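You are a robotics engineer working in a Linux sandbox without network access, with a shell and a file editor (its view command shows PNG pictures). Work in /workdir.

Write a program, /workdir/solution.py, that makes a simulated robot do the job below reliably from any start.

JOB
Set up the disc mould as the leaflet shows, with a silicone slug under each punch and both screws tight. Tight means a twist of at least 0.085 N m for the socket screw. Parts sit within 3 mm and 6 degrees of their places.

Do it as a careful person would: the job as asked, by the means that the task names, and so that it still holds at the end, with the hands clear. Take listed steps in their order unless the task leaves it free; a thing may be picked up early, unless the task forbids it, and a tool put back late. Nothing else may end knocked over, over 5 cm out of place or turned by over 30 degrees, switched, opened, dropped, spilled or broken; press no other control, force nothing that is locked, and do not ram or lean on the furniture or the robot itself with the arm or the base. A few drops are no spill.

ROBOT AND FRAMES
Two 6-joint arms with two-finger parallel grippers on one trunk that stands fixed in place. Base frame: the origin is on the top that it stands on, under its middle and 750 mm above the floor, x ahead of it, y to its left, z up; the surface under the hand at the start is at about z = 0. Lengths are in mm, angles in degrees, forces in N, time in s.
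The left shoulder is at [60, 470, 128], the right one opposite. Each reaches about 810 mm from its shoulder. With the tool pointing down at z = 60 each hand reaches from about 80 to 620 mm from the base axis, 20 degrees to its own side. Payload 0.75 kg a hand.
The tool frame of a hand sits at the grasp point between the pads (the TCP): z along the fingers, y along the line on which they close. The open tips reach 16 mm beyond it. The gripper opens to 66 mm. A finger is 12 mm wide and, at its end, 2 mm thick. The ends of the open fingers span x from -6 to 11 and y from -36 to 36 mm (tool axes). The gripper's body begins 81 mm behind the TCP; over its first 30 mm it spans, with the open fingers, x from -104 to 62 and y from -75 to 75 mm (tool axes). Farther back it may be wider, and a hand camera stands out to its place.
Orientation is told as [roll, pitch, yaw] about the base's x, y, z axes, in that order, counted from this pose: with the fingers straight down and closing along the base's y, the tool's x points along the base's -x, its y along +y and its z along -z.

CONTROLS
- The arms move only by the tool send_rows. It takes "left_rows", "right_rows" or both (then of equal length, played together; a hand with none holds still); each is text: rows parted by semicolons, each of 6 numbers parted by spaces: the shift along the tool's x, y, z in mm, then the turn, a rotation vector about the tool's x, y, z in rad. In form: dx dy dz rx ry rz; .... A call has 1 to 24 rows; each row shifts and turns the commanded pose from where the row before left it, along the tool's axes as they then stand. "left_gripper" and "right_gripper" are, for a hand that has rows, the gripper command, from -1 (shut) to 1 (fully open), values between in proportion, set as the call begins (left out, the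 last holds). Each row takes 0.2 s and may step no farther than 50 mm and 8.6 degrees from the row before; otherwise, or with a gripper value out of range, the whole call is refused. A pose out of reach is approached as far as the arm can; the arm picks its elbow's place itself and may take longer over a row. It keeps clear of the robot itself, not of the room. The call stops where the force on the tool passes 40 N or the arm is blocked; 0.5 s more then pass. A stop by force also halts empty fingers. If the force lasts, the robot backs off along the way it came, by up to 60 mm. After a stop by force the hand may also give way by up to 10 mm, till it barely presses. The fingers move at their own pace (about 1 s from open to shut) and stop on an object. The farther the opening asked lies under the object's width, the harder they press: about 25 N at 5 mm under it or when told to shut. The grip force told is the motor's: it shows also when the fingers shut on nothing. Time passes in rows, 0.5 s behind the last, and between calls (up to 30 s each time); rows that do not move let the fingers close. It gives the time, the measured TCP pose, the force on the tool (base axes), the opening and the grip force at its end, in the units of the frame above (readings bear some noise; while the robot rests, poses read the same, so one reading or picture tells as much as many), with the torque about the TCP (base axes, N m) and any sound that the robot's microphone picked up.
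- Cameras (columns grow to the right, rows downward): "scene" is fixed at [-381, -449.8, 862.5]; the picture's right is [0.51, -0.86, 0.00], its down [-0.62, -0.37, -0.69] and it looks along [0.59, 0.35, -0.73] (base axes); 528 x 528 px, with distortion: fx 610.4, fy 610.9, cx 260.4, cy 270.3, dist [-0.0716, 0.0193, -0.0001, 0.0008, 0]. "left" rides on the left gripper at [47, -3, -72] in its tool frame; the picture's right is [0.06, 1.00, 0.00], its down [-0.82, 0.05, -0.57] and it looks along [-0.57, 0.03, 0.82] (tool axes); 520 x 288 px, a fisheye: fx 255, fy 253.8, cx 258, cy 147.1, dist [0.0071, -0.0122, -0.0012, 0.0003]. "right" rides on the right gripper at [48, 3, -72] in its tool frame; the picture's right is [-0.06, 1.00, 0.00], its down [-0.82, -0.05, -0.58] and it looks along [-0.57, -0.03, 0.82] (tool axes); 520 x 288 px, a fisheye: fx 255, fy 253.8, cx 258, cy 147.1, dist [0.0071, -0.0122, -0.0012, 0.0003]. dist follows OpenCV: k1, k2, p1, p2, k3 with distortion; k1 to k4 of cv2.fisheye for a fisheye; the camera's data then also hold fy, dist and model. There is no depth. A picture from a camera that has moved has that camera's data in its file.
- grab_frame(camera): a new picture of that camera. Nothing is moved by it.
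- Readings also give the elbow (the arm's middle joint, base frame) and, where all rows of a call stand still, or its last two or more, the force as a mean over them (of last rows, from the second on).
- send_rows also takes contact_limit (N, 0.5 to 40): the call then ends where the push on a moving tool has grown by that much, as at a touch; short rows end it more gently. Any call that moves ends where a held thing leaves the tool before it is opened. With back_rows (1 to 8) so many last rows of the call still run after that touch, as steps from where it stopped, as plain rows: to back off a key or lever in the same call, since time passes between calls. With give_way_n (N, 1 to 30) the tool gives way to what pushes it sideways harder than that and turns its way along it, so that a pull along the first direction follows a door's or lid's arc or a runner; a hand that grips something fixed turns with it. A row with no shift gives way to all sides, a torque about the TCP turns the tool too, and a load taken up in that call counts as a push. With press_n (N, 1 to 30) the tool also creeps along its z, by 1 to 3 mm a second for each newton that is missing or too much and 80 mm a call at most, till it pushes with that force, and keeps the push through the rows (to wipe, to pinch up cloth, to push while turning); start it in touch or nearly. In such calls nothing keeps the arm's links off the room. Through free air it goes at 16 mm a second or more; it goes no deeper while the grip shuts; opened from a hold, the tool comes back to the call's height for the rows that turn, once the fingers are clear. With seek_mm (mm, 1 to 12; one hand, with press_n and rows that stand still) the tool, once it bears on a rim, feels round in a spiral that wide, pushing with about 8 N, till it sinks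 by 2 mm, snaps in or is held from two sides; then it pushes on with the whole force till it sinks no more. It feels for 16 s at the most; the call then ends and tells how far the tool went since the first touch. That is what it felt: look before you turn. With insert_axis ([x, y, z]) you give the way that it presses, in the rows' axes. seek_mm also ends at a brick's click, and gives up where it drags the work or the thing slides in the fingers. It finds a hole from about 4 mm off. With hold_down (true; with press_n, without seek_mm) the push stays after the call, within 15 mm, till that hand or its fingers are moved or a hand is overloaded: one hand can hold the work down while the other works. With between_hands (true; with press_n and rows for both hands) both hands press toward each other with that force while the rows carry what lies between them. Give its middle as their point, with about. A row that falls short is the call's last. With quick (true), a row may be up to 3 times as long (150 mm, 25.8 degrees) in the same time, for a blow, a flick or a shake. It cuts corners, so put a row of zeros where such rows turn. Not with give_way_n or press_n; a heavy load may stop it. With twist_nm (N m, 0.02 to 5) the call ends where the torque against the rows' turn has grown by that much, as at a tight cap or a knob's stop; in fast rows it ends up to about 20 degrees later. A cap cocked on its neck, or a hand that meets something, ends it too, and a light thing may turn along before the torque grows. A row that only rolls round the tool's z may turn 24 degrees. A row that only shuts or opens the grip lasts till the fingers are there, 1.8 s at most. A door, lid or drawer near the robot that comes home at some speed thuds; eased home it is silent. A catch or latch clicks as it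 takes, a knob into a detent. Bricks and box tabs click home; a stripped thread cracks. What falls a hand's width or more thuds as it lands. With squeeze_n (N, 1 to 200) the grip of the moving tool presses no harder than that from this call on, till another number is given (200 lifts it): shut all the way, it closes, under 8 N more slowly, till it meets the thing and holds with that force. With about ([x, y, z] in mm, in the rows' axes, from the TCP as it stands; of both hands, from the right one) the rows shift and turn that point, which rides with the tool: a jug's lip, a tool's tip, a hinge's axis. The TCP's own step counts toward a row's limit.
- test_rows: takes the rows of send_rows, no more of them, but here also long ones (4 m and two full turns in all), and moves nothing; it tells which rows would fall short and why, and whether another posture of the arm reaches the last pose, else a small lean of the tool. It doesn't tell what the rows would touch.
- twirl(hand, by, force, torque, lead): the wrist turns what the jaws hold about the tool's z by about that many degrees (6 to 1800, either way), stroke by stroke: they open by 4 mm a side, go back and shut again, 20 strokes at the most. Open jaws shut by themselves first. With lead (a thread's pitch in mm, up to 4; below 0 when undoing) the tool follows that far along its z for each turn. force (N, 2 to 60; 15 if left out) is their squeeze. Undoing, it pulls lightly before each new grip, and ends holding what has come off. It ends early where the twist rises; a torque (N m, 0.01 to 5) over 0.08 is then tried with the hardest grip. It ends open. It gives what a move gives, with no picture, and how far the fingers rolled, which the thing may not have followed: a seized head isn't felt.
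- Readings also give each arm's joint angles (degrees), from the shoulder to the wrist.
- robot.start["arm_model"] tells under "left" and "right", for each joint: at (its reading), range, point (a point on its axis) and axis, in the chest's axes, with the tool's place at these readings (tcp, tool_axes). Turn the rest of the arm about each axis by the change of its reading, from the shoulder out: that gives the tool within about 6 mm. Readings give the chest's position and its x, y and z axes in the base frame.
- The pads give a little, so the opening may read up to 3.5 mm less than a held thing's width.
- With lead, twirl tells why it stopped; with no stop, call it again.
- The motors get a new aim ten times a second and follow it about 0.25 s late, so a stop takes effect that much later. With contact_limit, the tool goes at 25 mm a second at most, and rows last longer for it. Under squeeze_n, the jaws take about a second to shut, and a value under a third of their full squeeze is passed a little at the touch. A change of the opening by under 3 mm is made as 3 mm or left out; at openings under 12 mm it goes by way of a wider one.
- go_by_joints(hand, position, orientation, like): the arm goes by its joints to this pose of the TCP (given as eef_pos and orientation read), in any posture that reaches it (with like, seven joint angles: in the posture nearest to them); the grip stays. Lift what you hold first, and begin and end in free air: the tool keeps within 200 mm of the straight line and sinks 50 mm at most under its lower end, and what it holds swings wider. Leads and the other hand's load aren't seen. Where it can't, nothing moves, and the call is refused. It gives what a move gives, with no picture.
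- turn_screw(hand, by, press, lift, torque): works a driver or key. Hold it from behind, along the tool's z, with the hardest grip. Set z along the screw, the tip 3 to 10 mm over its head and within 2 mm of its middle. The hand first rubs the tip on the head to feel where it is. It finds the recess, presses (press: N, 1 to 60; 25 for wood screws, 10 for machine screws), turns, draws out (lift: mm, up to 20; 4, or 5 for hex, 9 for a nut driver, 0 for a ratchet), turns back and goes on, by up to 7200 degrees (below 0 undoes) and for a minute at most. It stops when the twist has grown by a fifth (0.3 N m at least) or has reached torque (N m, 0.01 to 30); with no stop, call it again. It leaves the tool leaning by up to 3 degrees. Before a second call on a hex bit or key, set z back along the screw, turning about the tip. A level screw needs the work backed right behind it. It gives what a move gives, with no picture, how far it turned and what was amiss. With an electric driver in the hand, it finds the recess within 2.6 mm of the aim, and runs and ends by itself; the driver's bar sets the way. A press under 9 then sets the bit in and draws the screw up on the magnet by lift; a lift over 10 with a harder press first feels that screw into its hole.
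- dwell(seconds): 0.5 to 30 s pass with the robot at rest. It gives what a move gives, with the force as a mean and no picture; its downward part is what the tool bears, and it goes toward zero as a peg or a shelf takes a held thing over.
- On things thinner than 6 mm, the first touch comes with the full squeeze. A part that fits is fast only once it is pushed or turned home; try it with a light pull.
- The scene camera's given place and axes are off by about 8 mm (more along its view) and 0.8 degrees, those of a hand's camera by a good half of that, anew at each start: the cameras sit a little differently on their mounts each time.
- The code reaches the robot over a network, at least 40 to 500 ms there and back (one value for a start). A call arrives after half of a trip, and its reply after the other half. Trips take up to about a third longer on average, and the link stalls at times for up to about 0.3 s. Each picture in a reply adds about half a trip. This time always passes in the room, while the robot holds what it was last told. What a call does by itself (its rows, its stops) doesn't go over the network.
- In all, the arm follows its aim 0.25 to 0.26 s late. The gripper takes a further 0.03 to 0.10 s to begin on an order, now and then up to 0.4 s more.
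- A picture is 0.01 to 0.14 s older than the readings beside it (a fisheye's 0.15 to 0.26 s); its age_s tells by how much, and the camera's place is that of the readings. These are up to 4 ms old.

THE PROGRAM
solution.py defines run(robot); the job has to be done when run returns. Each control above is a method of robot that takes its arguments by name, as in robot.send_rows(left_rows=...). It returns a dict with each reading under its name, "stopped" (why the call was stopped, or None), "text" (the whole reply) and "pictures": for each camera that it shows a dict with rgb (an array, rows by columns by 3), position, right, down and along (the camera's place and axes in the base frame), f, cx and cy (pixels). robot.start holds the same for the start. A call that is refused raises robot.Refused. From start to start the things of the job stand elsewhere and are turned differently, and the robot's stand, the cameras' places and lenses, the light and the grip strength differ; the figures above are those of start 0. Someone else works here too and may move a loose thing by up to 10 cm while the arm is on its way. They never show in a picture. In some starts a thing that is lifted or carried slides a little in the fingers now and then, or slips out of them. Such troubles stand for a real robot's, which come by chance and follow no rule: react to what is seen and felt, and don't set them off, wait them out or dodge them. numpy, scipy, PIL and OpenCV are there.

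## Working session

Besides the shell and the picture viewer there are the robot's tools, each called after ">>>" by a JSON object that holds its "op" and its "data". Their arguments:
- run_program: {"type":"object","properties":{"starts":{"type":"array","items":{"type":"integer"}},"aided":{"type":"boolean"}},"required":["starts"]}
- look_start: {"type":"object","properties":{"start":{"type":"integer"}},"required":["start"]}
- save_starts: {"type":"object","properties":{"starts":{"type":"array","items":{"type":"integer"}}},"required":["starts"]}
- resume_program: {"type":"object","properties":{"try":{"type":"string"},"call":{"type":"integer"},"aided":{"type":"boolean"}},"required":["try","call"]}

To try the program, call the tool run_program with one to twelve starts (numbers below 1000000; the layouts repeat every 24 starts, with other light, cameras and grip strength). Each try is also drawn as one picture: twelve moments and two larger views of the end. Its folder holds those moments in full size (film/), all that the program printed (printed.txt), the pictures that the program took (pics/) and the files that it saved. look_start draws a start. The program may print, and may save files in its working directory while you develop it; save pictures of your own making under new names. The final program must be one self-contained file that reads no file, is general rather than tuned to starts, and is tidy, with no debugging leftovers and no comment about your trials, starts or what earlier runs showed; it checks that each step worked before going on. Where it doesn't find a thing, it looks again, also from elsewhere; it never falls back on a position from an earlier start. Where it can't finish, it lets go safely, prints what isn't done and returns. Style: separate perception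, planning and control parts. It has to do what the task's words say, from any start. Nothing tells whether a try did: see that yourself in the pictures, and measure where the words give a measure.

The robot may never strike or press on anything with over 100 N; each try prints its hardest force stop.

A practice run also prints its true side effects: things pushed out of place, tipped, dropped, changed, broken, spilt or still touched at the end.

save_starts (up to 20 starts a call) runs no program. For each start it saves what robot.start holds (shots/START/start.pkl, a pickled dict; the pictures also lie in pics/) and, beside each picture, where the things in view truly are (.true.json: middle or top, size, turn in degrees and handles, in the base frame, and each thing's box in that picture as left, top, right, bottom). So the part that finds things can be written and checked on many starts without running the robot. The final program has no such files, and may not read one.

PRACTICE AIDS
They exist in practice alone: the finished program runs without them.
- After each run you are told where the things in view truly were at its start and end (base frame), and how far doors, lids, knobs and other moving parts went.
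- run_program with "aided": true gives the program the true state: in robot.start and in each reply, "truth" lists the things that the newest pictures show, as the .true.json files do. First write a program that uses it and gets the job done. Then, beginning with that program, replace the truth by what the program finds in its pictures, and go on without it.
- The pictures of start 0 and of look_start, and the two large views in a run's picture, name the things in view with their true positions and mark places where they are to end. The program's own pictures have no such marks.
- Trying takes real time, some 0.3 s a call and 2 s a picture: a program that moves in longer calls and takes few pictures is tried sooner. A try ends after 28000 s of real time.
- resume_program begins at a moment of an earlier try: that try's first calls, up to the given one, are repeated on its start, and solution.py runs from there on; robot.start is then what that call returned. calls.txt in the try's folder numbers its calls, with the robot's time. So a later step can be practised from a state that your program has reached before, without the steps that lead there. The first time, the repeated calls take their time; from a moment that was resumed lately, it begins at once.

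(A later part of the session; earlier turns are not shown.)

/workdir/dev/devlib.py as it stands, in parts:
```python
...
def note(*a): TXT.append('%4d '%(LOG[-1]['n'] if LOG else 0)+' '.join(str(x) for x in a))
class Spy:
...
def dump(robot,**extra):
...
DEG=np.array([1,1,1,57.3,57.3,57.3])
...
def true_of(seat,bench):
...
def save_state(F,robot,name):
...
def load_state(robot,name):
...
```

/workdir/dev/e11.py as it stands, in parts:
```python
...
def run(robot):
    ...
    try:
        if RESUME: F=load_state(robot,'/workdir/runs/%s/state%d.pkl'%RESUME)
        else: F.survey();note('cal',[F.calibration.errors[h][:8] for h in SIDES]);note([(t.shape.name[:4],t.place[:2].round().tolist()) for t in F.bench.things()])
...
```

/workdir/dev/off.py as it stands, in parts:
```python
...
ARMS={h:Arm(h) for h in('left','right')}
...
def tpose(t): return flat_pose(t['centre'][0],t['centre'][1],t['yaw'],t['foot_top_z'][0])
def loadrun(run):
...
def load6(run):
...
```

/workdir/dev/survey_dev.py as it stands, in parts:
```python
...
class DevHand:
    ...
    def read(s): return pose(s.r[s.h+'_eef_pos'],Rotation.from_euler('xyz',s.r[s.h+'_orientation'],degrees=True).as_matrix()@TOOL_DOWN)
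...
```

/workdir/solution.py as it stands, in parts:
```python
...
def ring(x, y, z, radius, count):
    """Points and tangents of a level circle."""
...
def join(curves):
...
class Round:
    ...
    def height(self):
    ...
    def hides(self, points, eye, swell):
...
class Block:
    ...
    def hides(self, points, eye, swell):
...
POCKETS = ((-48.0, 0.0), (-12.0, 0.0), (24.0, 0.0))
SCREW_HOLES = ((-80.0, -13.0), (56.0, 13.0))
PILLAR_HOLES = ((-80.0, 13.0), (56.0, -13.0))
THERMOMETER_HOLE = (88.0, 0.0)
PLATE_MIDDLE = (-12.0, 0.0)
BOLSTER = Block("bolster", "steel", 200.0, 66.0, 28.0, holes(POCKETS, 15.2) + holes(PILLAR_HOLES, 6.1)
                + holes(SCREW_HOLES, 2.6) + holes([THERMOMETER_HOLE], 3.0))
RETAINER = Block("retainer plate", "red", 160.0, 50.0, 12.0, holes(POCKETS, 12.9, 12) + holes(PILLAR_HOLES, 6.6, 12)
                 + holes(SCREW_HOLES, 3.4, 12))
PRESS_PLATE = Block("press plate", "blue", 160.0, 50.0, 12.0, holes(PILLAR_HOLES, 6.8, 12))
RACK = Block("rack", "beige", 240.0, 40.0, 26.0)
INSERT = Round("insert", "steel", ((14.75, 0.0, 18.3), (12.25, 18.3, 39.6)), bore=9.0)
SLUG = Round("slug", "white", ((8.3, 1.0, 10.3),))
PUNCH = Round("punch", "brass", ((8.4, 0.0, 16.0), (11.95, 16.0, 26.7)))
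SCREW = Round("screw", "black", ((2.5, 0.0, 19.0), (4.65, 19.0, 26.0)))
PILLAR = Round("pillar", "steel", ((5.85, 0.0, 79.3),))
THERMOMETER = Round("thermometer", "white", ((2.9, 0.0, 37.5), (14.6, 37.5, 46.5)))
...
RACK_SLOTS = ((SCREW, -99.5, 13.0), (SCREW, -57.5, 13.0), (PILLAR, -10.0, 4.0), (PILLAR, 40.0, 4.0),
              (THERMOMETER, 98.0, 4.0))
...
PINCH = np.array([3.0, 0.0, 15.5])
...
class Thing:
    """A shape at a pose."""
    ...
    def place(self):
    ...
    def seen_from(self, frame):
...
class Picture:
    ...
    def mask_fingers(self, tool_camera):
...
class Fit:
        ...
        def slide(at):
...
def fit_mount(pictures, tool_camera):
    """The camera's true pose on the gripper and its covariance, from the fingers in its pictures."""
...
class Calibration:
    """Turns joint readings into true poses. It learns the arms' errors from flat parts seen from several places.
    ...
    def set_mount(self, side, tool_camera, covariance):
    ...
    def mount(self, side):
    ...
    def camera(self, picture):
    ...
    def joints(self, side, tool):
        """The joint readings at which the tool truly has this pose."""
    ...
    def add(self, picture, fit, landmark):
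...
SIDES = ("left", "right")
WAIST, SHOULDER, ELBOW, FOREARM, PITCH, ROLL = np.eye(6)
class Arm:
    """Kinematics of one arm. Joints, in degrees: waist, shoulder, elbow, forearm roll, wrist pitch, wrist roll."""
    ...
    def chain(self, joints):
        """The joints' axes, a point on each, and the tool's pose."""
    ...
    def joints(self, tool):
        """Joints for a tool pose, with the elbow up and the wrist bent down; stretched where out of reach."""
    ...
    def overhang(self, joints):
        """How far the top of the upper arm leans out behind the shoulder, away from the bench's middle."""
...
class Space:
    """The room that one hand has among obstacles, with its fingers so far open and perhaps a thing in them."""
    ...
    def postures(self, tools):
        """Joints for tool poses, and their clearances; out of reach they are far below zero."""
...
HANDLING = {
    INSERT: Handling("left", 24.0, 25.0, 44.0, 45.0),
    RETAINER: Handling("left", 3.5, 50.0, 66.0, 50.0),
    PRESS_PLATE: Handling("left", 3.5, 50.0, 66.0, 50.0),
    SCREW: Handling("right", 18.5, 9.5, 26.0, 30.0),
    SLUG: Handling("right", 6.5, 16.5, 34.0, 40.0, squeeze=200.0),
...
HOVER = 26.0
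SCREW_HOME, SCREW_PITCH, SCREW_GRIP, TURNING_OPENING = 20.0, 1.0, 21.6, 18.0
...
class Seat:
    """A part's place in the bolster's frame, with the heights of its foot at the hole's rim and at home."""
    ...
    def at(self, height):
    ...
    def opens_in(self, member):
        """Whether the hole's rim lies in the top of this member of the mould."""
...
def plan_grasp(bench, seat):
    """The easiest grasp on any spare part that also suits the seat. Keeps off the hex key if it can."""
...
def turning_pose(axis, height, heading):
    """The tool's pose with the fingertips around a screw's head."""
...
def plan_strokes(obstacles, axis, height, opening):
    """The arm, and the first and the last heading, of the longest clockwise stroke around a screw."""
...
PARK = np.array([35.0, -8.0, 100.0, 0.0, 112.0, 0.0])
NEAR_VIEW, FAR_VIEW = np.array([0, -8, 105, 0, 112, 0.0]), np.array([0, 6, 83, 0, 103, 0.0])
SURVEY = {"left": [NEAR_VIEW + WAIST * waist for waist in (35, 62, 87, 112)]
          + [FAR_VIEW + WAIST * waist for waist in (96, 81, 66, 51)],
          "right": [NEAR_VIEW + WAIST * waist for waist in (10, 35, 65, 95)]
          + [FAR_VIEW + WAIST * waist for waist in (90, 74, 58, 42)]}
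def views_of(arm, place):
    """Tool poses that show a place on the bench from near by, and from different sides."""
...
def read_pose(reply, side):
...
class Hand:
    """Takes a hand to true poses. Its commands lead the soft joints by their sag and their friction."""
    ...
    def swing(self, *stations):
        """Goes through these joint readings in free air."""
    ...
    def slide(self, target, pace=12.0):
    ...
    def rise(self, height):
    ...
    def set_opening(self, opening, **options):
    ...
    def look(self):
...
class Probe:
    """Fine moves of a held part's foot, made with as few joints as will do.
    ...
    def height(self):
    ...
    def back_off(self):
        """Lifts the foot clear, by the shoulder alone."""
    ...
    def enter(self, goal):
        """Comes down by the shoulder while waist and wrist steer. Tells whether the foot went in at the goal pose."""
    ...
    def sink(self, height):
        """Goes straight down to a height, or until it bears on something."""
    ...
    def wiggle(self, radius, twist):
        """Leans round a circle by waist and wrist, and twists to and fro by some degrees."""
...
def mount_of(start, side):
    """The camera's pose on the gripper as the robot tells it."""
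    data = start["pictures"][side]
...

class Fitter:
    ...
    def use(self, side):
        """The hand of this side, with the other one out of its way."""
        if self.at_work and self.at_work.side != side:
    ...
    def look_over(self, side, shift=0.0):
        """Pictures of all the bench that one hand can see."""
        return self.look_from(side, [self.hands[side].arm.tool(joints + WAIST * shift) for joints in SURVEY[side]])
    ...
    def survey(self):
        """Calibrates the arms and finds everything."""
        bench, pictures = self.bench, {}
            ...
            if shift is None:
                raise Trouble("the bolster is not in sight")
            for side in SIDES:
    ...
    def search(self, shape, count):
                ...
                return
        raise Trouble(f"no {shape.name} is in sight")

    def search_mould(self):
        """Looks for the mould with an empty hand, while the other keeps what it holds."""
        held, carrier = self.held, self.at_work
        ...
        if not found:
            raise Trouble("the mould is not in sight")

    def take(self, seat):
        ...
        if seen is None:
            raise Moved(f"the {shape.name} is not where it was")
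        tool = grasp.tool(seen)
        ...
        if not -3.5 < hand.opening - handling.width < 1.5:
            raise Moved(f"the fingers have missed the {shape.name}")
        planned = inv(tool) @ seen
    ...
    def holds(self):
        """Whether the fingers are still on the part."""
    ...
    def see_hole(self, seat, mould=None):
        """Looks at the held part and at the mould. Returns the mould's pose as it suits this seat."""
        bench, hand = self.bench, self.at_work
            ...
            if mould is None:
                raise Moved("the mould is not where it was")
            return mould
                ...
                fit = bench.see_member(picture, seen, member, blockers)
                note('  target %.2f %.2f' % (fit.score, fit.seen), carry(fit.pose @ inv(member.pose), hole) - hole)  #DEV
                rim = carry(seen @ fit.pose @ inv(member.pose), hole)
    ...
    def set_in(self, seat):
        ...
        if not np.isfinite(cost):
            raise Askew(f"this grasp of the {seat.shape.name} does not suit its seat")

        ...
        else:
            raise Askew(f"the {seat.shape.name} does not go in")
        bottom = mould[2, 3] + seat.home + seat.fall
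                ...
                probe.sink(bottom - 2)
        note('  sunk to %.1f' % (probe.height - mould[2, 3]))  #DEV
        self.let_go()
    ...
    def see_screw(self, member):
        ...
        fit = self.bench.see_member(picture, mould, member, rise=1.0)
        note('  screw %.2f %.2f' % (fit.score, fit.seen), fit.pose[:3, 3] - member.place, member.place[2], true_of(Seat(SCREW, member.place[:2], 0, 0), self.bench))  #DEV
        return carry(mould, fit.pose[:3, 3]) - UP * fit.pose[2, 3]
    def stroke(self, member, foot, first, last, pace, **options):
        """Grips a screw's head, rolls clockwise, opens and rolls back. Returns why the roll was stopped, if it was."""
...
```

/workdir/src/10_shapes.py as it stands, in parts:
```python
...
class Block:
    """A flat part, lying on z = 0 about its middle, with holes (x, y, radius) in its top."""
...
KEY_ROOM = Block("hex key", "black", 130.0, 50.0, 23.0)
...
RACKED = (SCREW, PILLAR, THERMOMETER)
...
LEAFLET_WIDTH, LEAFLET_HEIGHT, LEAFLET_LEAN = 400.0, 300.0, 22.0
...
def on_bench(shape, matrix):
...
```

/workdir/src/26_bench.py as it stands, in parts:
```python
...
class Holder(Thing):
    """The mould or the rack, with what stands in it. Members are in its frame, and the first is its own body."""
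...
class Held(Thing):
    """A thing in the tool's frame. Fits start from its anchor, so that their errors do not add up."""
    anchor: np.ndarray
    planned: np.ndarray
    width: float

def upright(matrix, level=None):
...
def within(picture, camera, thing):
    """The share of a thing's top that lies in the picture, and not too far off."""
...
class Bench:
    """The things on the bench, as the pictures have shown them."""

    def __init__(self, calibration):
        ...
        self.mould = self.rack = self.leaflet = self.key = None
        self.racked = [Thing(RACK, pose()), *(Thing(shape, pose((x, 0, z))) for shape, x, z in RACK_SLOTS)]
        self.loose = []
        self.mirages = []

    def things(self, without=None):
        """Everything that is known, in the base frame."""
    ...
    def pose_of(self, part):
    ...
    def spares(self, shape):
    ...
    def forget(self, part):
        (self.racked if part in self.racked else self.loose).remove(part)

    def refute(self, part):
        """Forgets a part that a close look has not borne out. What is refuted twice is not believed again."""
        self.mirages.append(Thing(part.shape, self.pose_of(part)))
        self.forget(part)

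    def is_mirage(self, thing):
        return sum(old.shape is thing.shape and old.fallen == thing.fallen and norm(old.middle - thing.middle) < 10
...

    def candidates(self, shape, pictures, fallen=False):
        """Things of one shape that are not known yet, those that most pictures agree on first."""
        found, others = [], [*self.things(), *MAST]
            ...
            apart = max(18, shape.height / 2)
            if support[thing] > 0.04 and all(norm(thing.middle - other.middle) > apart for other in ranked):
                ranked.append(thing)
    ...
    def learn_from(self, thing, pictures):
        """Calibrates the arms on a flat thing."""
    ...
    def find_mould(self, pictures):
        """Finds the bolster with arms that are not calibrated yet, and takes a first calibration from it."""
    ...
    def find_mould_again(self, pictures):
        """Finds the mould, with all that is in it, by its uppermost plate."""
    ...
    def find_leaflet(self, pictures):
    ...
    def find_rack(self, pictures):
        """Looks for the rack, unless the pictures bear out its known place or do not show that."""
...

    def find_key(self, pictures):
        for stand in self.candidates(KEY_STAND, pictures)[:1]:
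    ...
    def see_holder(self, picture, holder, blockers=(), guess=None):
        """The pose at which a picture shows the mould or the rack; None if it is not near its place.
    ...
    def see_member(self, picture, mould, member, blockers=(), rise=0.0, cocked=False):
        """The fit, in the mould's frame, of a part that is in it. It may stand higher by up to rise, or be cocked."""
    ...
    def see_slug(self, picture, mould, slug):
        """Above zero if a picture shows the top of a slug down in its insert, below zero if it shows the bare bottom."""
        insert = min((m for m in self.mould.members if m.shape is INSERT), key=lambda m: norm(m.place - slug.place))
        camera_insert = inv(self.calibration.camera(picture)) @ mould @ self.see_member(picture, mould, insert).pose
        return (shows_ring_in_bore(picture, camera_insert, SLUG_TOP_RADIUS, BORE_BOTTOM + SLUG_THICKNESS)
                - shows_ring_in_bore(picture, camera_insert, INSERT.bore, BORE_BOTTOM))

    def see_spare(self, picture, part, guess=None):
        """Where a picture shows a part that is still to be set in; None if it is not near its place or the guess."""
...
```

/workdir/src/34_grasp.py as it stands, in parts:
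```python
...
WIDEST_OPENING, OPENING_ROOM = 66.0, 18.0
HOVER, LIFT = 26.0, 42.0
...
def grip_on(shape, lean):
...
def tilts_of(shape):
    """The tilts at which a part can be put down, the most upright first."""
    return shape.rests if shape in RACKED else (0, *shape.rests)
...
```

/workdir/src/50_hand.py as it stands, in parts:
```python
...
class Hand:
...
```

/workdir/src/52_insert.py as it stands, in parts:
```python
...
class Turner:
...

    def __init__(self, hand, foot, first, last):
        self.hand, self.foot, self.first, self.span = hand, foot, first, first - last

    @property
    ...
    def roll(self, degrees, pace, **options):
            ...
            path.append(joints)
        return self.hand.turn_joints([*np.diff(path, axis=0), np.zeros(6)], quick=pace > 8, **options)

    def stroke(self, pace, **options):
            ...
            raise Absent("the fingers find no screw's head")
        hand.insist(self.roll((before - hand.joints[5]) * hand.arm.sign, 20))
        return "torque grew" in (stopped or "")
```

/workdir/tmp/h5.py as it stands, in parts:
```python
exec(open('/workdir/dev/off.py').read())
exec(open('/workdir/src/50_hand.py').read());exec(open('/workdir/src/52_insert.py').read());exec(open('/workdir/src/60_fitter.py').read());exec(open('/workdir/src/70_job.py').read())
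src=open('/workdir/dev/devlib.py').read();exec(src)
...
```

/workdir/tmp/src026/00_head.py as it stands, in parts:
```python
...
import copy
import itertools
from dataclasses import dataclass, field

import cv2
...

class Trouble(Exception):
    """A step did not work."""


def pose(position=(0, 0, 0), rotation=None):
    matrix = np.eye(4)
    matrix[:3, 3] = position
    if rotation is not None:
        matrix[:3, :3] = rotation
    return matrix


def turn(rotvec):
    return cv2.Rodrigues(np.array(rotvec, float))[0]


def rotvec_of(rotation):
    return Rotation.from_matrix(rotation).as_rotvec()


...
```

```bash
cd /workdir && python - <<'E'
s=open('src/00_head.py').read()
s=s.replace('''class Trouble(Exception):
    """A step did not work."""
''','''class Trouble(Exception):
    """A step did not work."""


class Absent(Trouble):
    """A part is not where it was thought to be."""


class Askew(Trouble):
    """A part cannot be set in as it is held."""


class NoSlug(Askew):
    """A punch has sunk too deep."""


class MouldMoved(Trouble):
    """The mould is not where it was seen before."""
''')
s=s.replace('import itertools\n','import itertools\nfrom collections import Counter\n')
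open('src/00_head.py','w').write(s)

s=open('src/26_bench.py').read()
s=s.replace('''    anchor: np.ndarray
    planned: np.ndarray
''','''    anchor: np.ndarray
''')
s=s.replace('''        self.racked = [Thing(RACK, pose()), *(Thing(shape, pose((x, 0, z))) for shape, x, z in RACK_SLOTS)]
        self.loose = []
        self.mirages = []
''','''        self.slots = [Thing(shape, pose((x, 0, z))) for shape, x, z in RACK_SLOTS]
        self.racked = [Thing(RACK, pose()), *self.slots]
        self.loose = []
        self.mirages = []
        self.missed_at = None
''')
s=s.replace('''        (self.racked if part in self.racked else self.loose).remove(part)
''','''        for known in (self.racked, self.loose):
            if part in known:
                known.remove(part)
''')
s=s.replace('''        self.mirages.append(Thing(part.shape, self.pose_of(part)))
        self.forget(part)
''','''        self.mirages.append(Thing(part.shape, self.pose_of(part)))
        self.missed_at = self.mirages[-1].middle
        self.forget(part)
''')
s=s.replace('''    def candidates(self, shape, pictures, fallen=False):
''','''    def candidates(self, shape, pictures, fallen=False, least_support=0.04):
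''').replace('if support[thing] > 0.04 and','if support[thing] > least_support and')
s=s.replace('''    def find_key(self''','''    def find_in_rack(self, shape, pictures):
        """Looks into the rack's slots for this shape that are thought to be empty."""
        self.find_rack(pictures)
        for slot in self.slots:
            if self.rack and slot.shape is shape and slot not in self.racked:
                self.racked.append(slot)
                part = Thing(shape, self.pose_of(slot))
                near = [picture for picture in pictures if within(picture, self.calibration.camera(picture), part) > 0.9]
                if self.is_mirage(part) or 2 * sum(self.see_spare(p, slot) is not None for p in near) <= len(near) - 0.5 * bool(near):
                    self.racked.remove(slot)

    def find_spares(self, shape, count, pictures, **options):
        """Makes up the known parts of a shape to this count, as far as the pictures show more."""
        missing = count - len(self.spares(shape))
        if missing > 0:
            self.loose += self.candidates(shape, pictures, **options)[:missing]

    def find_key(self''')
s=s.replace('''        camera_insert = inv(self.calibration.camera(picture)) @ mould @ self.see_member(picture, mould, insert).pose
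        return (''','''        camera_insert = inv(self.calibration.camera(picture)) @ mould @ self.see_member(picture, mould, insert).pose
        eye = inv(camera_insert)[:3, 3] - UP * INSERT.height
        if norm(eye[:2]) > 0.5 * eye[2]:
            return 0.0
        return (''')
s=s.replace('''    def see_spare(self''','''    def see_mould_with(self, picture, member):
        """The mould's pose in a picture, whether this part is in it or not; None if it is not near its place."""
        filled = self.see_holder(picture, Holder(BOLSTER, self.mould.pose, self.mould.members + [member]))
        return self.see_holder(picture, self.mould) if filled is None else filled

    def judge(self, picture, mould, member, expected):
        """1 if a picture shows a part at home in the mould, -1 if it shows that it is not, and else 0."""
        if member.shape is SLUG:
            evidence = self.see_slug(picture, mould, member)
            note('  judge slug %.2f' % evidence)  #DEV
            return int(evidence > 0.1) - int(evidence < -0.15)
        fit = self.see_member(picture, mould, member, rise=5.0)
        off = abs(fit.pose[2, 3] - member.place[2])
        note('  judge %.2f %.2f' % (fit.score, fit.seen), pose_gap(fit.pose, member.pose) * DEG)  #DEV
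        if fit.seen < 0.25:
            return 0
        return int(fit.score > (0.55 if expected else 0.68) and off < 3) - int(fit.score < 0.52 or off > 4)

    def see_spare(self''')
open('src/26_bench.py','w').write(s)
E
cat > src/60_fitter.py <<'E'


# ======================================================================================================
# Control: going about, and looking round
# ======================================================================================================

class Hands:
    """Both hands. One is at work while the other is parked."""

    def __init__(self, robot, bench):
        self.bench = bench
        self.of = {side: Hand(robot, side, bench.calibration) for side in SIDES}
        self.at_work = None

    @property
    def carrier(self):
        """The hand that holds a part, if one does."""
        return next((hand for hand in self.of.values() if hand.held), None)

    def use(self, side):
        """The hand of this side, with the other one out of its way."""
        if self.at_work and self.at_work.side != side:
            self.park()
        self.at_work = self.of[side]
        return self.at_work

    def space(self, obstacles):
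        return Space(self.at_work.side, [*self.bench.things(), *obstacles], self.at_work.opening, self.at_work.held)

    def travel(self, tool, obstacles=()):
        hand = self.at_work
        path = self.space(obstacles).path(hand.arm.joints(hand.tool), hand.arm.joints(tool))
        hand.swing(*[hand.calibration.joints(hand.side, hand.arm.tool(joints)) for joints in path])

    def park(self):
        if self.at_work:
            self.travel(self.at_work.arm.tool(PARK))
            self.at_work = None

    def withdraw(self):
        """Backs the hand at work away from a trouble, and notes where it has lost a part."""
        hand = self.at_work
        if hand is None:
            return
        hand.relax()
        if hand.held and hand.opening < 2:
            hand.held, self.bench.missed_at = None, carry(hand.tool, PINCH)
        if not hand.held and hand.squeeze > 5:
            hand.set_opening(hand.opening + 14)
        hand.rise(np.clip(150 - hand.tool[2, 3], 0, 45))

    def pictures_from(self, tools, least_gap, obstacles=()):
        """Yields a picture from each of these poses that is free."""
        for tool, gap in zip(tools, self.space(obstacles).postures(tools)[1]):
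            if gap > least_gap:
                self.travel(tool, obstacles)
                yield self.at_work.look()

    def look_from(self, side, tools):
        hand = self.use(side)
        if hand.opening < WIDEST_OPENING - 6:
            self.travel(hand.arm.tool(NEAR_VIEW + WAIST * np.clip(hand.joints[0], 20, 90)))
            hand.set_opening(WIDEST_OPENING)
        return list(self.pictures_from(tools, 22))

    def look_over(self, side, shift=0.0):
        """Pictures of all the bench that one hand can see."""
        return self.look_from(side, [self.of[side].arm.tool(joints + WAIST * shift) for joints in SURVEY[side]])

    def look_at(self, place, side=None):
        """Pictures of a place from near by; with the nearer hand, unless one is named."""
        side = side or ("left" if place[1] > 0 else "right")
        return self.look_from(side, views_of(self.of[side].arm, place))


def mount_of(start, side):
    """The camera's pose on the gripper as the robot tells it."""
    data = start["pictures"][side]
    axes = Rotation.from_matrix(np.c_[data["right"], data["down"], data["along"]]).as_matrix()
    return inv(read_pose(start, side)) @ pose(data["position"], axes)


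class Scout:
    """Takes the hand cameras round until the bench's things are known."""

    def __init__(self, hands, start):
        self.hands, self.bench, self.start = hands, hands.bench, start

    def calibrate(self):
        """Finds the cameras' mounts and the bolster. Returns the pictures that it took, for each side."""
        hands, calibration, pictures = self.hands, self.bench.calibration, {}
        calibration.sightings.clear()
        for side in SIDES:
            pictures[side] = hands.look_over(side)
            calibration.set_mount(side, *fit_mount(pictures[side], mount_of(self.start, side)))
            for picture in pictures[side]:
                picture.mask_fingers(calibration.mount(side))
        for shift in (8, -8, None):
            if self.bench.find_mould(pictures["left"] + pictures["right"]):
                return pictures
            for side in SIDES if shift else ():
                pictures[side] += hands.look_over(side, shift)
        raise Trouble("the bolster is not in sight")

    def survey(self):
        """Calibrates the arms and finds everything."""
        bench = self.bench
        for hand in self.hands.of.values():
            if hand is not self.hands.at_work:
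                hand.swing(PARK)
        pictures = self.calibrate()
        bench.find_rack(pictures["right"])
        bench.find_leaflet(pictures["left"] + pictures["right"])
        for side in SIDES[::-1]:
            close = self.hands.look_at(bench.mould.place, side)
            bench.learn_from(bench.mould, close + pictures[side])
            pictures[side] += close
        if bench.rack:
            bench.learn_from(bench.rack, pictures["right"])
        for shape in (RETAINER, PRESS_PLATE):
            bench.find_spares(shape, 1, pictures["left"])
            for plate in bench.spares(shape):
                bench.learn_from(plate, pictures["left"])
        bench.find_leaflet(pictures["left"] + pictures["right"])
        bench.find_key(pictures["right"])
        for shape in (INSERT, PUNCH, SLUG):
            bench.find_spares(shape, len(POCKETS), pictures[HANDLING[shape].side])

    def rounds(self, shape):
        """Yields pictures: of the place where a part was last missed, then of the whole bench from several sides."""
        first, second = sorted(SIDES, key=lambda side: side != HANDLING[shape].side)
        place, self.bench.missed_at = self.bench.missed_at, None
        if place is not None:
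            yield self.hands.look_at(place)
        for side, shift in ((first, 0), (second, 0), (first, 9)):
            yield self.hands.look_over(side, shift)

    def provide(self, shape, count):
        """Looks for parts of a shape, standing or fallen, while fewer than this count are known."""
        bench = self.bench
        for pictures in self.rounds(shape) if len(bench.spares(shape)) < count else ():
            if shape in RACKED:
                bench.find_in_rack(shape, pictures)
            bench.find_spares(shape, count, pictures, least_support=0.2)
            for suspect in bench.candidates(shape, pictures, fallen=True)[:2] if len(bench.spares(shape)) < count else ():
                if len(bench.spares(shape)) < count:
                    close = self.hands.look_at(suspect.middle)
                    bench.find_spares(shape, count, close if len(close) > 1 else close + pictures, fallen=True,
                                      least_support=0.4)
            if len(bench.spares(shape)) >= count:
                return
        if not bench.spares(shape):
            raise Absent(f"no {shape.name} is in sight")

    def search_mould(self):
        """Looks for the mould with an empty hand, while the other keeps what it holds."""
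        sides = [side for side, hand in self.hands.of.items() if not hand.held]
        if not any(self.bench.find_mould_again(self.hands.look_over(side, shift)) for shift in (0, 9) for side in sides):
            raise MouldMoved("the mould is not in sight")

    def inspect(self, seat, felt):
        """Looks into a seat. Returns whether its part is home, and else the part, if it sits there high or cocked.

        That the hand has just felt the part go home counts as much as one picture.
        """
        bench, member = self.bench, Thing(seat.shape, seat.at(seat.home))
        hand = self.hands.at_work or self.hands.use(HANDLING[seat.shape].side)
        highest = Thing(seat.shape, bench.mould.pose @ seat.at(seat.home if felt else seat.rim))
        top = carry(bench.mould.pose, (*seat.place, max(seat.home + seat.shape.height, seat.rim)))
        votes, views = int(felt), []
        for picture in itertools.chain([hand.look()] if felt else [],
                                       self.hands.pictures_from(views_over(hand.arm, top), 6, [highest])):
            mould = bench.see_mould_with(picture, member)
            if mould is not None:
                views.append((picture, mould))
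                votes += bench.judge(picture, mould, member, felt)
            if votes > 1:
                return True, None
        if not views and not felt:
            raise MouldMoved("the mould is not where it was")
        for picture, mould in views:
            fit = bench.see_member(picture, mould, member, rise=seat.rim - seat.home + 3, cocked=True)
            note('  cocked %.2f %.2f' % (fit.score, fit.seen), pose_gap(fit.pose, member.pose) * DEG)  #DEV
            if fit.score > 0.7 and fit.seen > 0.4:
                home = norm(fit.pose[:3, 3] - member.place) < 3 and tilt_of(fit.pose) < 6
                return home, None if home else Thing(seat.shape, mould @ fit.pose)
        return votes > 0, None


# ======================================================================================================
# Control: taking, setting in, tightening
# ======================================================================================================

class Fitter:
    """Handles the parts."""

    # Where the foot is aimed, from the hole as seen, at one attempt after another.
    AIMS = ((0, 0), (0, 0), *ring(0, 0, 0, 1.2, 4)[0][:, :2], (0, 0), *ring(0, 0, 0, 2.2, 6)[0][:, :2])
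    SNUG_TWIST, TIGHT_TWIST = 0.06, 0.085

    def __init__(self, hands):
        self.hands, self.bench = hands, hands.bench
        self.failed_grasps = []
        self.was_at_seat = False

    def take(self, seat, parts, look=True):
        """Takes one of these parts for a seat and lifts it."""
        bench, shape = self.bench, seat.shape
        grasp = plan_grasp(bench, seat, parts, self.failed_grasps)
        self.failed_grasps.append(grasp)
        hand, part, (part_tool, width) = self.hands.use(grasp.side), grasp.part, grip_on(shape, grasp.lean)
        seen, over = bench.pose_of(part), overhang(shape, inv(part_tool))
        note(' take', shape.name, grasp.side, grasp.lean, grasp.spin, seen[:3, 3], round(tilt_of(seen)))  #DEV
        hand.set_opening(width + OPENING_ROOM)
        self.hands.travel(drawn_back(grasp.tool(seen), over + HOVER))
        if look:
            seen = bench.see_spare(hand.look(), part)
        if look and seen is not None:
            hand.slide(drawn_back(grasp.tool(seen), over + 6))
            seen = bench.see_spare(hand.look(), part, seen)
        if seen is None:
            bench.refute(part)
            raise Absent(f"the {shape.name} is not where it was")
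        tool, frame = grasp.tool(seen), grasp.frame(seen)
        hand.slide(tool, 6)
        if hand.home_in(carry(tool, PINCH)) > 3:
            raise Trouble(f"the fingers do not get to the {shape.name}")
        hand.set_opening(0)
        note('  shut', hand.opening, hand.squeeze, carry(hand.tool, PINCH) - carry(tool, PINCH))  #DEV
        if not hand.grips(width):
            bench.refute(part)
            raise Absent(f"the fingers have missed the {shape.name}")
        bench.forget(part)
        self.failed_grasps.remove(grasp)
        in_hand = shifted(inv(tool) @ frame, (carry(inv(hand.tool) @ tool, PINCH) - PINCH) * (1, 0, 1))
        hand.held = Held(shape, in_hand, in_hand, width)
        hand.rise(LIFT)

    def see_held(self, picture):
        hand = self.hands.at_work
        if hand.opening < 2:
            raise Trouble(f"the {hand.held.shape.name} has slipped out")
        if self.bench.see_held(picture, hand.held) < 0.35 or not hand.grips(hand.held.width):
            raise Askew(f"the {hand.held.shape.name} lies askew in the hand")

    def see_hole(self, seat, mould=None):
        """Looks at the held part and at the mould. Returns the mould's pose as it suits this seat."""
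        bench, hand = self.bench, self.hands.at_work
        picture = hand.look()
        self.see_held(picture)
        blockers = [hand.held.seen_from(bench.calibration.mount(hand.side))]
        seen = bench.see_holder(picture, bench.mould, blockers, mould)
        if seen is None:
            if mould is None:
                raise MouldMoved("the mould is not where it was")
            return mould
        hole = seat.at(seat.rim)[:3, 3]
        rim = carry(seen, hole)
        for member in bench.mould.members:
            if seat.opens_in(member):
                fit = bench.see_member(picture, seen, member, blockers)
                note('  target %.2f %.2f' % (fit.score, fit.seen), carry(fit.pose @ inv(member.pose), hole) - hole)  #DEV
                rim = carry(seen @ fit.pose @ inv(member.pose), hole)
        level = upright(seen)
        return shifted(level, rim - carry(level, hole))

    def beside(self, tool):
        """A pose next to this one, which shows what a held plate hides."""
        options = [shifted(tool, tool[:3, 1] * shift) for shift in (-52, 52)]
        return options[np.argmax(self.hands.space(()).postures(options)[1])]

    def bring_in(self, seat):
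        """Carries the held part to its seat and feels its foot into the hole. Returns the probe and the mould's pose."""
        bench, hand = self.bench, self.hands.use(self.hands.carrier.side)
        self.see_held(hand.look())
        held, planned = hand.held, hand.held.pose
        cost, spin = plan_seating(bench, hand.side, seat, planned, held.width)
        if not np.isfinite(cost):
            raise Askew(f"this grasp of the {seat.shape.name} does not suit its seat")

        def part_over(mould, gap):
            if tilt_of(inv(planned) @ held.pose) > 10:
                raise Trouble(f"the {seat.shape.name} has turned in the fingers")
            return mould @ seat.at(seat.rim + gap) @ flat_pose(0, 0, spin)

        flat, over = isinstance(seat.shape, Block), part_over(bench.mould.pose, HOVER) @ inv(held.pose)
        self.hands.travel(self.beside(over) if flat else over)
        self.was_at_seat = True
        mould = self.see_hole(seat)
        if flat:
            hand.slide(part_over(mould, HOVER) @ inv(held.pose))
        probe = Probe(hand)
        for aim in self.AIMS:
            hand.slide(part_over(mould, 10) @ inv(held.pose), 8)
            mould = self.see_hole(seat, mould)
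            note('  peck', aim, pose_gap(probe.pose, part_over(mould, 0)) * DEG)  #DEV
            if abs(probe.height - mould[2, 3] - seat.rim - 10) > 5 or tilt_of(probe.pose) > 1.2:
                hand.slide(part_over(mould, 10) @ inv(held.pose), 8)
            if probe.enter(shifted(part_over(mould, 0), (*aim, 0))):
                return probe, mould
            probe.back_off()
        raise Askew(f"the {seat.shape.name} does not go in")

    def set_in(self, seat):
        """Sets the held part into its seat and lets go. Tells whether it was felt to go home."""
        probe, mould = self.bring_in(seat)
        bottom = mould[2, 3] + seat.home + seat.fall
        tolerance, beyond = 3.5 if seat.shape is SCREW else 1.5, 6 if seat.shape is PUNCH else 2
        probe.sink(bottom - beyond)
        for radius in (2.0, 4.0, 4.0):
            if probe.height > bottom + tolerance:
                probe.wiggle(radius, 1.0 if isinstance(seat.shape, Block) else 4.0)
                probe.sink(bottom - beyond)
        note('  sunk to %.1f' % (probe.height - mould[2, 3]))  #DEV
        if seat.shape is PUNCH and probe.height < bottom - 4.5:
            raise NoSlug("there is no slug under the punch")
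        felt = probe.height < bottom + tolerance + 1 and probe.hand.grips(probe.held.width)
        self.let_go()
        return felt

    def let_go(self):
        hand, held = self.hands.at_work, self.hands.at_work.held
        hand.relax()
        hand.set_opening(held.width + HANDLING[held.shape].slack)
        hand.held = None
        hand.rise(overhang(held.shape, held.pose) + HOVER)

    def put_down(self):
        """Puts the held part on a free place of the bench."""
        hand = self.hands.use(self.hands.carrier.side)
        rest = plan_rest(self.bench, hand.side, hand.held)
        note(' put down', rest[:3, 3], round(tilt_of(rest)), round(lean_of(hand.held.pose)))  #DEV
        self.hands.travel(shifted(rest, UP * (HOVER + 8)) @ inv(hand.held.pose))
        hand.slide(shifted(rest, UP * 9) @ inv(hand.held.pose), 8)
        probe = Probe(hand)
        probe.sink(rest[2, 3] - 3)
        self.bench.loose.append(Thing(hand.held.shape, on_bench(hand.held.shape, probe.pose)))
        self.let_go()

    def see_screw(self, screw):
        """Where the foot of a screw is that stands in the mould. Its known height rises if it is seen to be higher."""
        picture = self.hands.at_work.look()
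        mould = self.bench.see_holder(picture, self.bench.mould)
        if mould is None:
            raise MouldMoved("the mould is not where it was")
        fit = self.bench.see_member(picture, mould, screw, rise=4.0)
        note('  screw %.2f %.2f' % (fit.score, fit.seen), fit.pose[:3, 3] - screw.place, screw.place[2], true_of(Seat(SCREW, screw.place[:2], 0, 0), self.bench))  #DEV
        if fit.score < 0.55:
            return carry(mould, screw.place)
        if fit.pose[2, 3] > screw.place[2] + 1.2:
            screw.place[2] = fit.pose[2, 3]
        return carry(mould, (*fit.pose[:2, 3], screw.place[2]))

    def come_to_screw(self, screw):
        """Brings the better hand over a screw, ready to turn it."""
        mould = self.bench.mould.pose
        side, first, last = plan_strokes(self.bench.things(without=screw), carry(mould, (*screw.place[:2], SCREW_HOME)))
        hand = self.hands.use(side)
        note(' turn', side, first, last)  #DEV
        hand.set_opening(TURNING_OPENING + 6)
        self.hands.travel(turning_pose(carry(mould, screw.place) + UP * HOVER, first))
        return Turner(hand, self.see_screw(screw), first, last)

    def look_again(self, turner, screw):
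        turner.hand.slide(shifted(turner.start, UP * 15), 8)
        turner.foot = self.see_screw(screw)

    def run_down(self, turner, screw, height):
        """Turns a screw until it is seen to be down to a height."""
        for _ in range(4):
            for _ in range(min(int(np.ceil((screw.place[2] - height) / turner.advance)), 5)):
                turner.stroke(21)
                drop = min(turner.advance, screw.place[2] - SCREW_HOME)
                screw.place[2] -= drop
                turner.foot = turner.foot - UP * drop
            self.look_again(turner, screw)
            if screw.place[2] < height + 0.05:
                return
        raise Trouble("the screw does not go down")

    def start_screw(self, screw):
        turner = self.come_to_screw(screw)
        self.run_down(turner, screw, SCREW_HOME + 3.5)
        turner.hand.rise(HOVER)

    def tighten(self, screw):
        """Runs a screw down and turns on while the fingers slip on its head. Tells whether the twist asked for was felt.

        The screw creeps on under the slipping fingers, and the weaker their squeeze, the more strokes that takes.
        """
        turner = self.come_to_screw(screw)
        self.run_down(turner, screw, SCREW_HOME)
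        any(turner.stroke(8, twist_nm=self.SNUG_TWIST) for _ in range(5))
        for count in range(int(np.clip(37 - turner.squeeze, 6, 16))):
            if count % 5 == 0:
                self.look_again(turner, screw)
            turner.stroke(8)
        tight = any(turner.stroke(8, twist_nm=self.TIGHT_TWIST) for _ in range(4))
        self.look_again(turner, screw)
        if screw.place[2] > SCREW_HOME + 0.05:
            raise Trouble("the screw is not down")
        turner.hand.rise(HOVER)
        return tight
E
cat > src/70_job.py <<'E'


# ======================================================================================================
# The job
# ======================================================================================================

SEATS = ([Seat(INSERT, place, 28.0, 10.0) for place in POCKETS[::-1]]
         + [Seat(RETAINER, PLATE_MIDDLE, 49.6, 28.0)]
         + [Seat(SCREW, place, 40.0, 26.0) for place in SCREW_HOLES]
         + [Seat(SLUG, place, 49.6, 30.3, fall=14.5) for place in POCKETS]
         + [Seat(PUNCH, place, 49.6, 41.2) for place in POCKETS]
         + [Seat(PILLAR, place, 40.0, 10.0) for place in PILLAR_HOLES]
         + [Seat(PRESS_PLATE, PLATE_MIDDLE, 89.3, 68.0)]
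         + [Seat(THERMOMETER, THERMOMETER_HOLE, 28.0, 10.0)])


@dataclass(frozen=True)
class Step:
    action: str
    seat: Seat = None

    def __str__(self):
        if self.seat is None:
            return f"{self.action} the bench"
        return f"{self.action} the {self.seat.shape.name} at {self.seat.place}"


def leaflet_steps():
    """The steps in the leaflet's order. Both screws are started before either is tightened."""
    steps, screws = [Step("survey")], [seat for seat in SEATS if seat.shape is SCREW]
    for seat in SEATS:
        steps += [Step("set in", seat)] + [Step("start", seat)] * (seat in screws)
        if seat is screws[-1]:
            steps += [Step("tighten", screw) for screw in screws[::-1]]
    return steps


class Job:
    """Works through the steps, and recovers from their troubles."""

    ATTEMPTS = 10

    def __init__(self, robot):
        self.bench = Bench(Calibration({side: Arm(side) for side in SIDES}))
        self.hands = Hands(robot, self.bench)
        self.scout, self.fitter = Scout(self.hands, robot.start), Fitter(self.hands)
        self.members = {}
        self.done = set()

    @property
    def open_steps(self):
        return [step for step in leaflet_steps() if step not in self.done]

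    def set_in(self, seat):
        """Gets a part into its seat and sees that it is home. A part that was lost there is looked for first."""
        fitter, felt = self.fitter, False
        if not self.hands.carrier and not fitter.was_at_seat:
            self.fetch(seat)
        if self.hands.carrier:
            felt = fitter.set_in(seat)
        home, cocked = (True, None) if felt and seat.shape is SCREW else self.scout.inspect(seat, felt)
        fitter.was_at_seat = cocked is not None
        if cocked:
            fitter.take(seat, [cocked], look=False)
        if not home:
            raise Trouble(f"the {seat.shape.name} is not home")
        self.members[seat] = Thing(seat.shape, seat.at(seat.home))
        self.bench.mould.members.append(self.members[seat])

    def fetch(self, seat):
        try:
            self.scout.provide(seat.shape, sum(other.shape is seat.shape and other not in self.members for other in SEATS))
        except Absent:
            self.fitter.was_at_seat = True
            raise
        self.fitter.take(seat, self.bench.spares(seat.shape))

    def doubt(self, seat):
        """Takes back that a seat is filled, until a look shows it to be."""
        self.bench.mould.members.remove(self.members.pop(seat))
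        self.done -= {step for step in self.done if step.seat is seat}
        self.fitter.was_at_seat = True
        self.bench.missed_at = self.bench.mould.place

    def do(self, step):
        if step.action == "survey":
            self.scout.survey()
        elif step.action == "set in":
            self.set_in(step.seat)
        elif step.action == "start":
            self.fitter.start_screw(self.members[step.seat])
        elif not self.fitter.tighten(self.members[step.seat]):
            print(f"Not confirmed: the screw at {step.seat.place} is down, but the fingers slip before its twist is felt.")
        self.done.add(step)

    def recover(self, step, trouble):
        self.hands.withdraw()
        if isinstance(trouble, MouldMoved):
            self.scout.search_mould()
        if isinstance(trouble, Askew) and self.hands.carrier:
            self.fitter.put_down()
        if isinstance(trouble, NoSlug):
            self.doubt(next(seat for seat in SEATS if seat.shape is SLUG and seat.place == step.seat.place))
        if isinstance(trouble, Absent) and step.action == "start":
            self.doubt(step.seat)

    def work(self):
        failures, trouble = Counter(), None
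        while self.open_steps:
            step = self.open_steps[0]
            note('==', step, 'recover' if trouble else '')  #DEV
            checkpoint(self, step, trouble)  #DEV
            try:
                if trouble:
                    self.recover(step, trouble)
                else:
                    self.do(step)
                trouble = None
            except Trouble as error:
                note('TROUBLE', type(error).__name__, error)  #DEV
                trouble = error
                failures[step] += 1
                if failures[step] >= self.ATTEMPTS:
                    raise

    def stand_down(self):
        """Puts down what a hand still holds, and takes the hands clear."""
        for _ in range(3):
            try:
                self.hands.withdraw()
                if self.hands.carrier:
                    self.fitter.put_down()
                self.hands.park()
                return
            except Trouble as trouble:
                print(f"While taking the hands clear: {trouble}.")
        if self.hands.carrier and self.hands.carrier is self.hands.at_work:
            Probe(self.hands.carrier).sink(0)
            self.fitter.let_go()
E
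cat > src/90_run.py <<'E'


def run(robot):
    job = Job(robot)
    try:
        job.work()
    except Trouble as trouble:
        print(f"Stopped: {trouble}.")
    try:
        job.stand_down()
    except Trouble as trouble:
        print(f"The hands are not clear: {trouble}.")
    print("Not done: " + "; ".join(map(str, job.open_steps)) + "." if job.open_steps else "The mould is set up.")
E
cat > build.sh <<'E'
#!/bin/bash
# usage: build.sh [dev script]  -> solution.py
cd /workdir
if [ -n "$1" ]; then cat src/[0-8]*.py dev/devlib.py "$1" > solution.py; else cat src/*.py | grep -v '#DEV$' > solution.py; fi
python -m py_compile solution.py && wc -l solution.py
E
cat > dev/e20.py <<'E'
RESUME=None
def checkpoint(job,step,trouble):
    robot=job.hands.of['left'].robot;k=leaflet_steps().index(step);robot.tag='%d %s'%(k,step)
    if not trouble and k not in SAVED:
        SAVED.add(k);save_state(job,robot,'state%d.pkl'%k);open('steps.txt','a').write('%d %s call %d\n'%(k,step,robot.n))
        if k==1: note('cal',[job.bench.calibration.errors[h][:8] for h in SIDES]);note([(t.shape.name[:4],t.place[:2].round().tolist()) for t in job.bench.things()])
        if k%4==1: finish(job,robot)
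    if trouble: print(k,str(trouble)[:44])
SAVED=set()
def finish(job,robot): dump(robot,cal=(job.bench.calibration.errors,job.bench.calibration.mounts),B=job.bench.mould and job.bench.mould.pose)
def run(robot):
    import traceback
    robot=Spy(robot);job=Job(robot)
    try:
        if RESUME:
            job=load_state(robot,'/workdir/runs/%s/state%d.pkl'%RESUME)
        prepare(job,robot)
        try: job.work()
        except Trouble as e: note('END',e);print('END',robot.tag,str(e)[:60])
        job.stand_down();print('open',len(job.open_steps))
    except Exception: note(traceback.format_exc());print('CRASH',robot.tag)
    finally: finish(job,robot)
def prepare(job,robot): pass
E
./build.sh dev/e20.py
```

```text
2470 solution.py
```

```bash
cd /workdir && python - <<'E'
s=open('src/26_bench.py').read()
a=s.index('                near = [picture for');b=s.index('                    self.racked.remove(slot)')
s=s[:a]+'''                seen = [self.see_spare(picture, slot) is not None for picture in pictures
                        if within(picture, self.calibration.camera(picture), part) > 0.9]
                if self.is_mirage(part) or sum(seen) < max(len(seen) / 2, 1):
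'''+s[b:]
open('src/26_bench.py','w').write(s)
s=open('src/60_fitter.py').read()
s=s.replace('''        calibration.sightings.clear()
''','''        calibration.sightings.clear()
        calibration.mounts.clear()
''')
s=s.replace('''        any(turner.stroke(8, twist_nm=self.SNUG_TWIST) for _ in range(5))
''','''        turner.reaches(self.SNUG_TWIST, 5)
''').replace('any(turner.stroke(8, twist_nm=self.TIGHT_TWIST) for _ in range(4))','turner.reaches(self.TIGHT_TWIST, 4)')
s=s.replace('turner.stroke(21)','turner.stroke(Turner.QUICK)').replace('turner.stroke(8)','turner.stroke(Turner.SLOW)')
open('src/60_fitter.py','w').write(s)
s=open('src/52_insert.py').read()
s=s.replace('''    def __init__(self, hand, foot, first, last):
        self.hand, self.foot, self.first, self.span = hand, foot, first, first - last
''','''    SLOW, QUICK = 8.0, 21.0   # degrees a row

    def __init__(self, hand, foot, first, last):
        self.hand, self.foot, self.first, self.span = hand, foot, first, first - last
        self.squeeze = 0.0
''').replace('quick=pace > 8','quick=pace > self.SLOW').replace('hand.arm.sign, 20))','hand.arm.sign, self.QUICK))')
s+='''
    def reaches(self, twist, strokes):
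        """Whether the screw bears this twist, in N m, within so many strokes."""
        return any(self.stroke(self.SLOW, twist_nm=twist) for _ in range(strokes))
'''
open('src/52_insert.py','w').write(s)
E
cat > tmp/lay.py <<'E'
exec(open('/workdir/dev/off.py').read())
exec(open('/workdir/src/70_job.py').read())
import json,os
def note(*a): pass
NAMES={'cavity insert':INSERT,'retainer plate':RETAINER,'press plate':PRESS_PLATE,'brass punch':PUNCH,'silicone slug':SLUG,'socket screw':SCREW,'guide pillar':PILLAR,'stem thermometer':THERMOMETER,'mould bolster':BOLSTER}
def layout(n):
    c=f'/workdir/tmp/lay{n}.pkl'
    if os.path.exists(c): return pickle.load(open(c,'rb'))
    T={};key=leaf=None
    for f in glob.glob(f'/workdir/shots/{n}/pics/*.true.json'):
        for t in json.load(open(f))['things']:T[(t['name'],tuple(t['centre']))]=t
    for r in (f'026_start{n}',f'006_start{n}'):
        if os.path.exists(f'/workdir/runs/{r}/log.pkl'):
            d,cal,pics=loadrun(r) if r[1]=='2' else load6(r)[:3]
            pics=[p for p in pics if (p.n or 0)<=80]
            for p in pics:
                for t in p.truth or []:T.setdefault((t['name'],tuple(t['centre'])),t)
            b=Bench(cal);b.find_leaflet(pics);b.find_key([p for p in pics if p.side=='right'])
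            key=b.key and b.key.pose;leaf=b.leaflet and (b.leaflet.shape.width,b.leaflet.pose);break
    out=(list(T.values()),key,leaf);pickle.dump(out,open(c,'wb'));return out
def bench_of(n):
    L,key,leaf=layout(n);b=Bench(Calibration(ARMS));R=[]
    for t in L:
        s=NAMES.get(t['name'])
        if s is BOLSTER: b.mould=Holder(BOLSTER,tpose(t),[Thing(BOLSTER,pose())])
        elif s in (INSERT,RETAINER,PRESS_PLATE,PUNCH,SLUG):
            if all(norm(o.place-tpose(t)[:3,3])>5 for o in b.loose): b.loose.append(Thing(s,tpose(t)))
        elif s in RACKED: R.append((s,np.array(t['centre'][:2],float)))
    sc=sorted([p for s,p in R if s is SCREW],key=lambda p:-p[1]);th=[p for s,p in R if s is THERMOMETER]
    if sc and th:
        d=th[0]-sc[0];u=d/norm(d);c=th[0]-98*u;b.rack=Holder(RACK,flat_pose(*c,np.degrees(np.arctan2(u[1],u[0]))),b.racked)
    if key is not None: b.key=Thing(KEY_ROOM,key)
    if leaf: b.leaflet=Thing(Block('leaflet','white',80.0,leaf[0],LEAFLET_HEIGHT),leaf[1])
    return b
E
cat > tmp/p1.py <<'E'
exec(open('/workdir/tmp/lay.py').read())
for n in map(int,sys.argv[1:]):
    b=bench_of(n);out=[];T=0
    for seat in SEATS:
        if not b.spares(seat.shape): out.append('-');
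        else:
            t0=time.time();o=''
            try:
                for k in range(3):
                    g=plan_grasp(b,seat,b.spares(seat.shape),[]);o+='%s%d'%(g.side[0],g.lean);P=b.pose_of(g.part);b.forget(g.part)
                    h=inv(g.tool(P))@g.frame(P);w=grip_on(seat.shape,g.lean)[1]
                    if np.isfinite(plan_seating(b,g.side,seat,h,w)[0]): break
                    r=plan_rest(b,g.side,Held(seat.shape,h,h,w));b.loose.append(Thing(seat.shape,r));o+='>(%d,%d)'%tuple(r[:2,3])
            except Trouble as e: o+='X'
            out.append(o);T=max(T,time.time()-t0)
        b.mould.members.append(Thing(seat.shape,seat.at(seat.home)))
        if seat.shape is SCREW:
            m=b.mould.members[-1]
            try: s,f,l=plan_strokes(b.things(without=m),carry(b.mould.pose,(*seat.place,20)));out[-1]+='[%s%d]'%(s[0],f-l)
            except Trouble: out[-1]+='[X]'
    print(n,' '.join(out),'%.0fs'%T,'key' if b.key else '',flush=True)
E
(python tmp/p1.py 0 1 2 3 4 5 6 7 8 9 10 11 > tmp/o1.txt 2>&1 & python tmp/p1.py 12 13 14 15 16 17 18 19 20 21 22 23 > tmp/o2.txt 2>&1; wait); cat tmp/o1.txt tmp/o2.txt
```

```text
Traceback (most recent call last):
  File "/workdir/tmp/p1.py", line 3, in <module>
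    b=bench_of(n);out=[];T=0
  File "<string>", line 22, in bench_of
  File "<string>", line 15, in layout
AttributeError: 'Picture' object has no attribute 'n'
12 l0 l0 l-8 l0 r0[l240] r0[r240] r0 r0 r-12 r0 r0 r-8 r0 r0 l0 r16 2s key
13 l0 l0 l-8 l0 r0[l240] r0[r240] r0 r0 r0 r0 r-16 r-24 r0 r0 l0 r16 1s 
14 l0 l0 l0 l0 r0[l240] r0[r240] r0 r-24>(-20,-240)r-8 - r0 r0 r-8 r0 r0 l0 r16 2s 
Traceback (most recent call last):
  File "/workdir/tmp/p1.py", line 3, in <module>
    b=bench_of(n);out=[];T=0
  File "<string>", line 22, in bench_of
  File "<string>", line 15, in layout
AttributeError: 'Picture' object has no attribute 'n'
```

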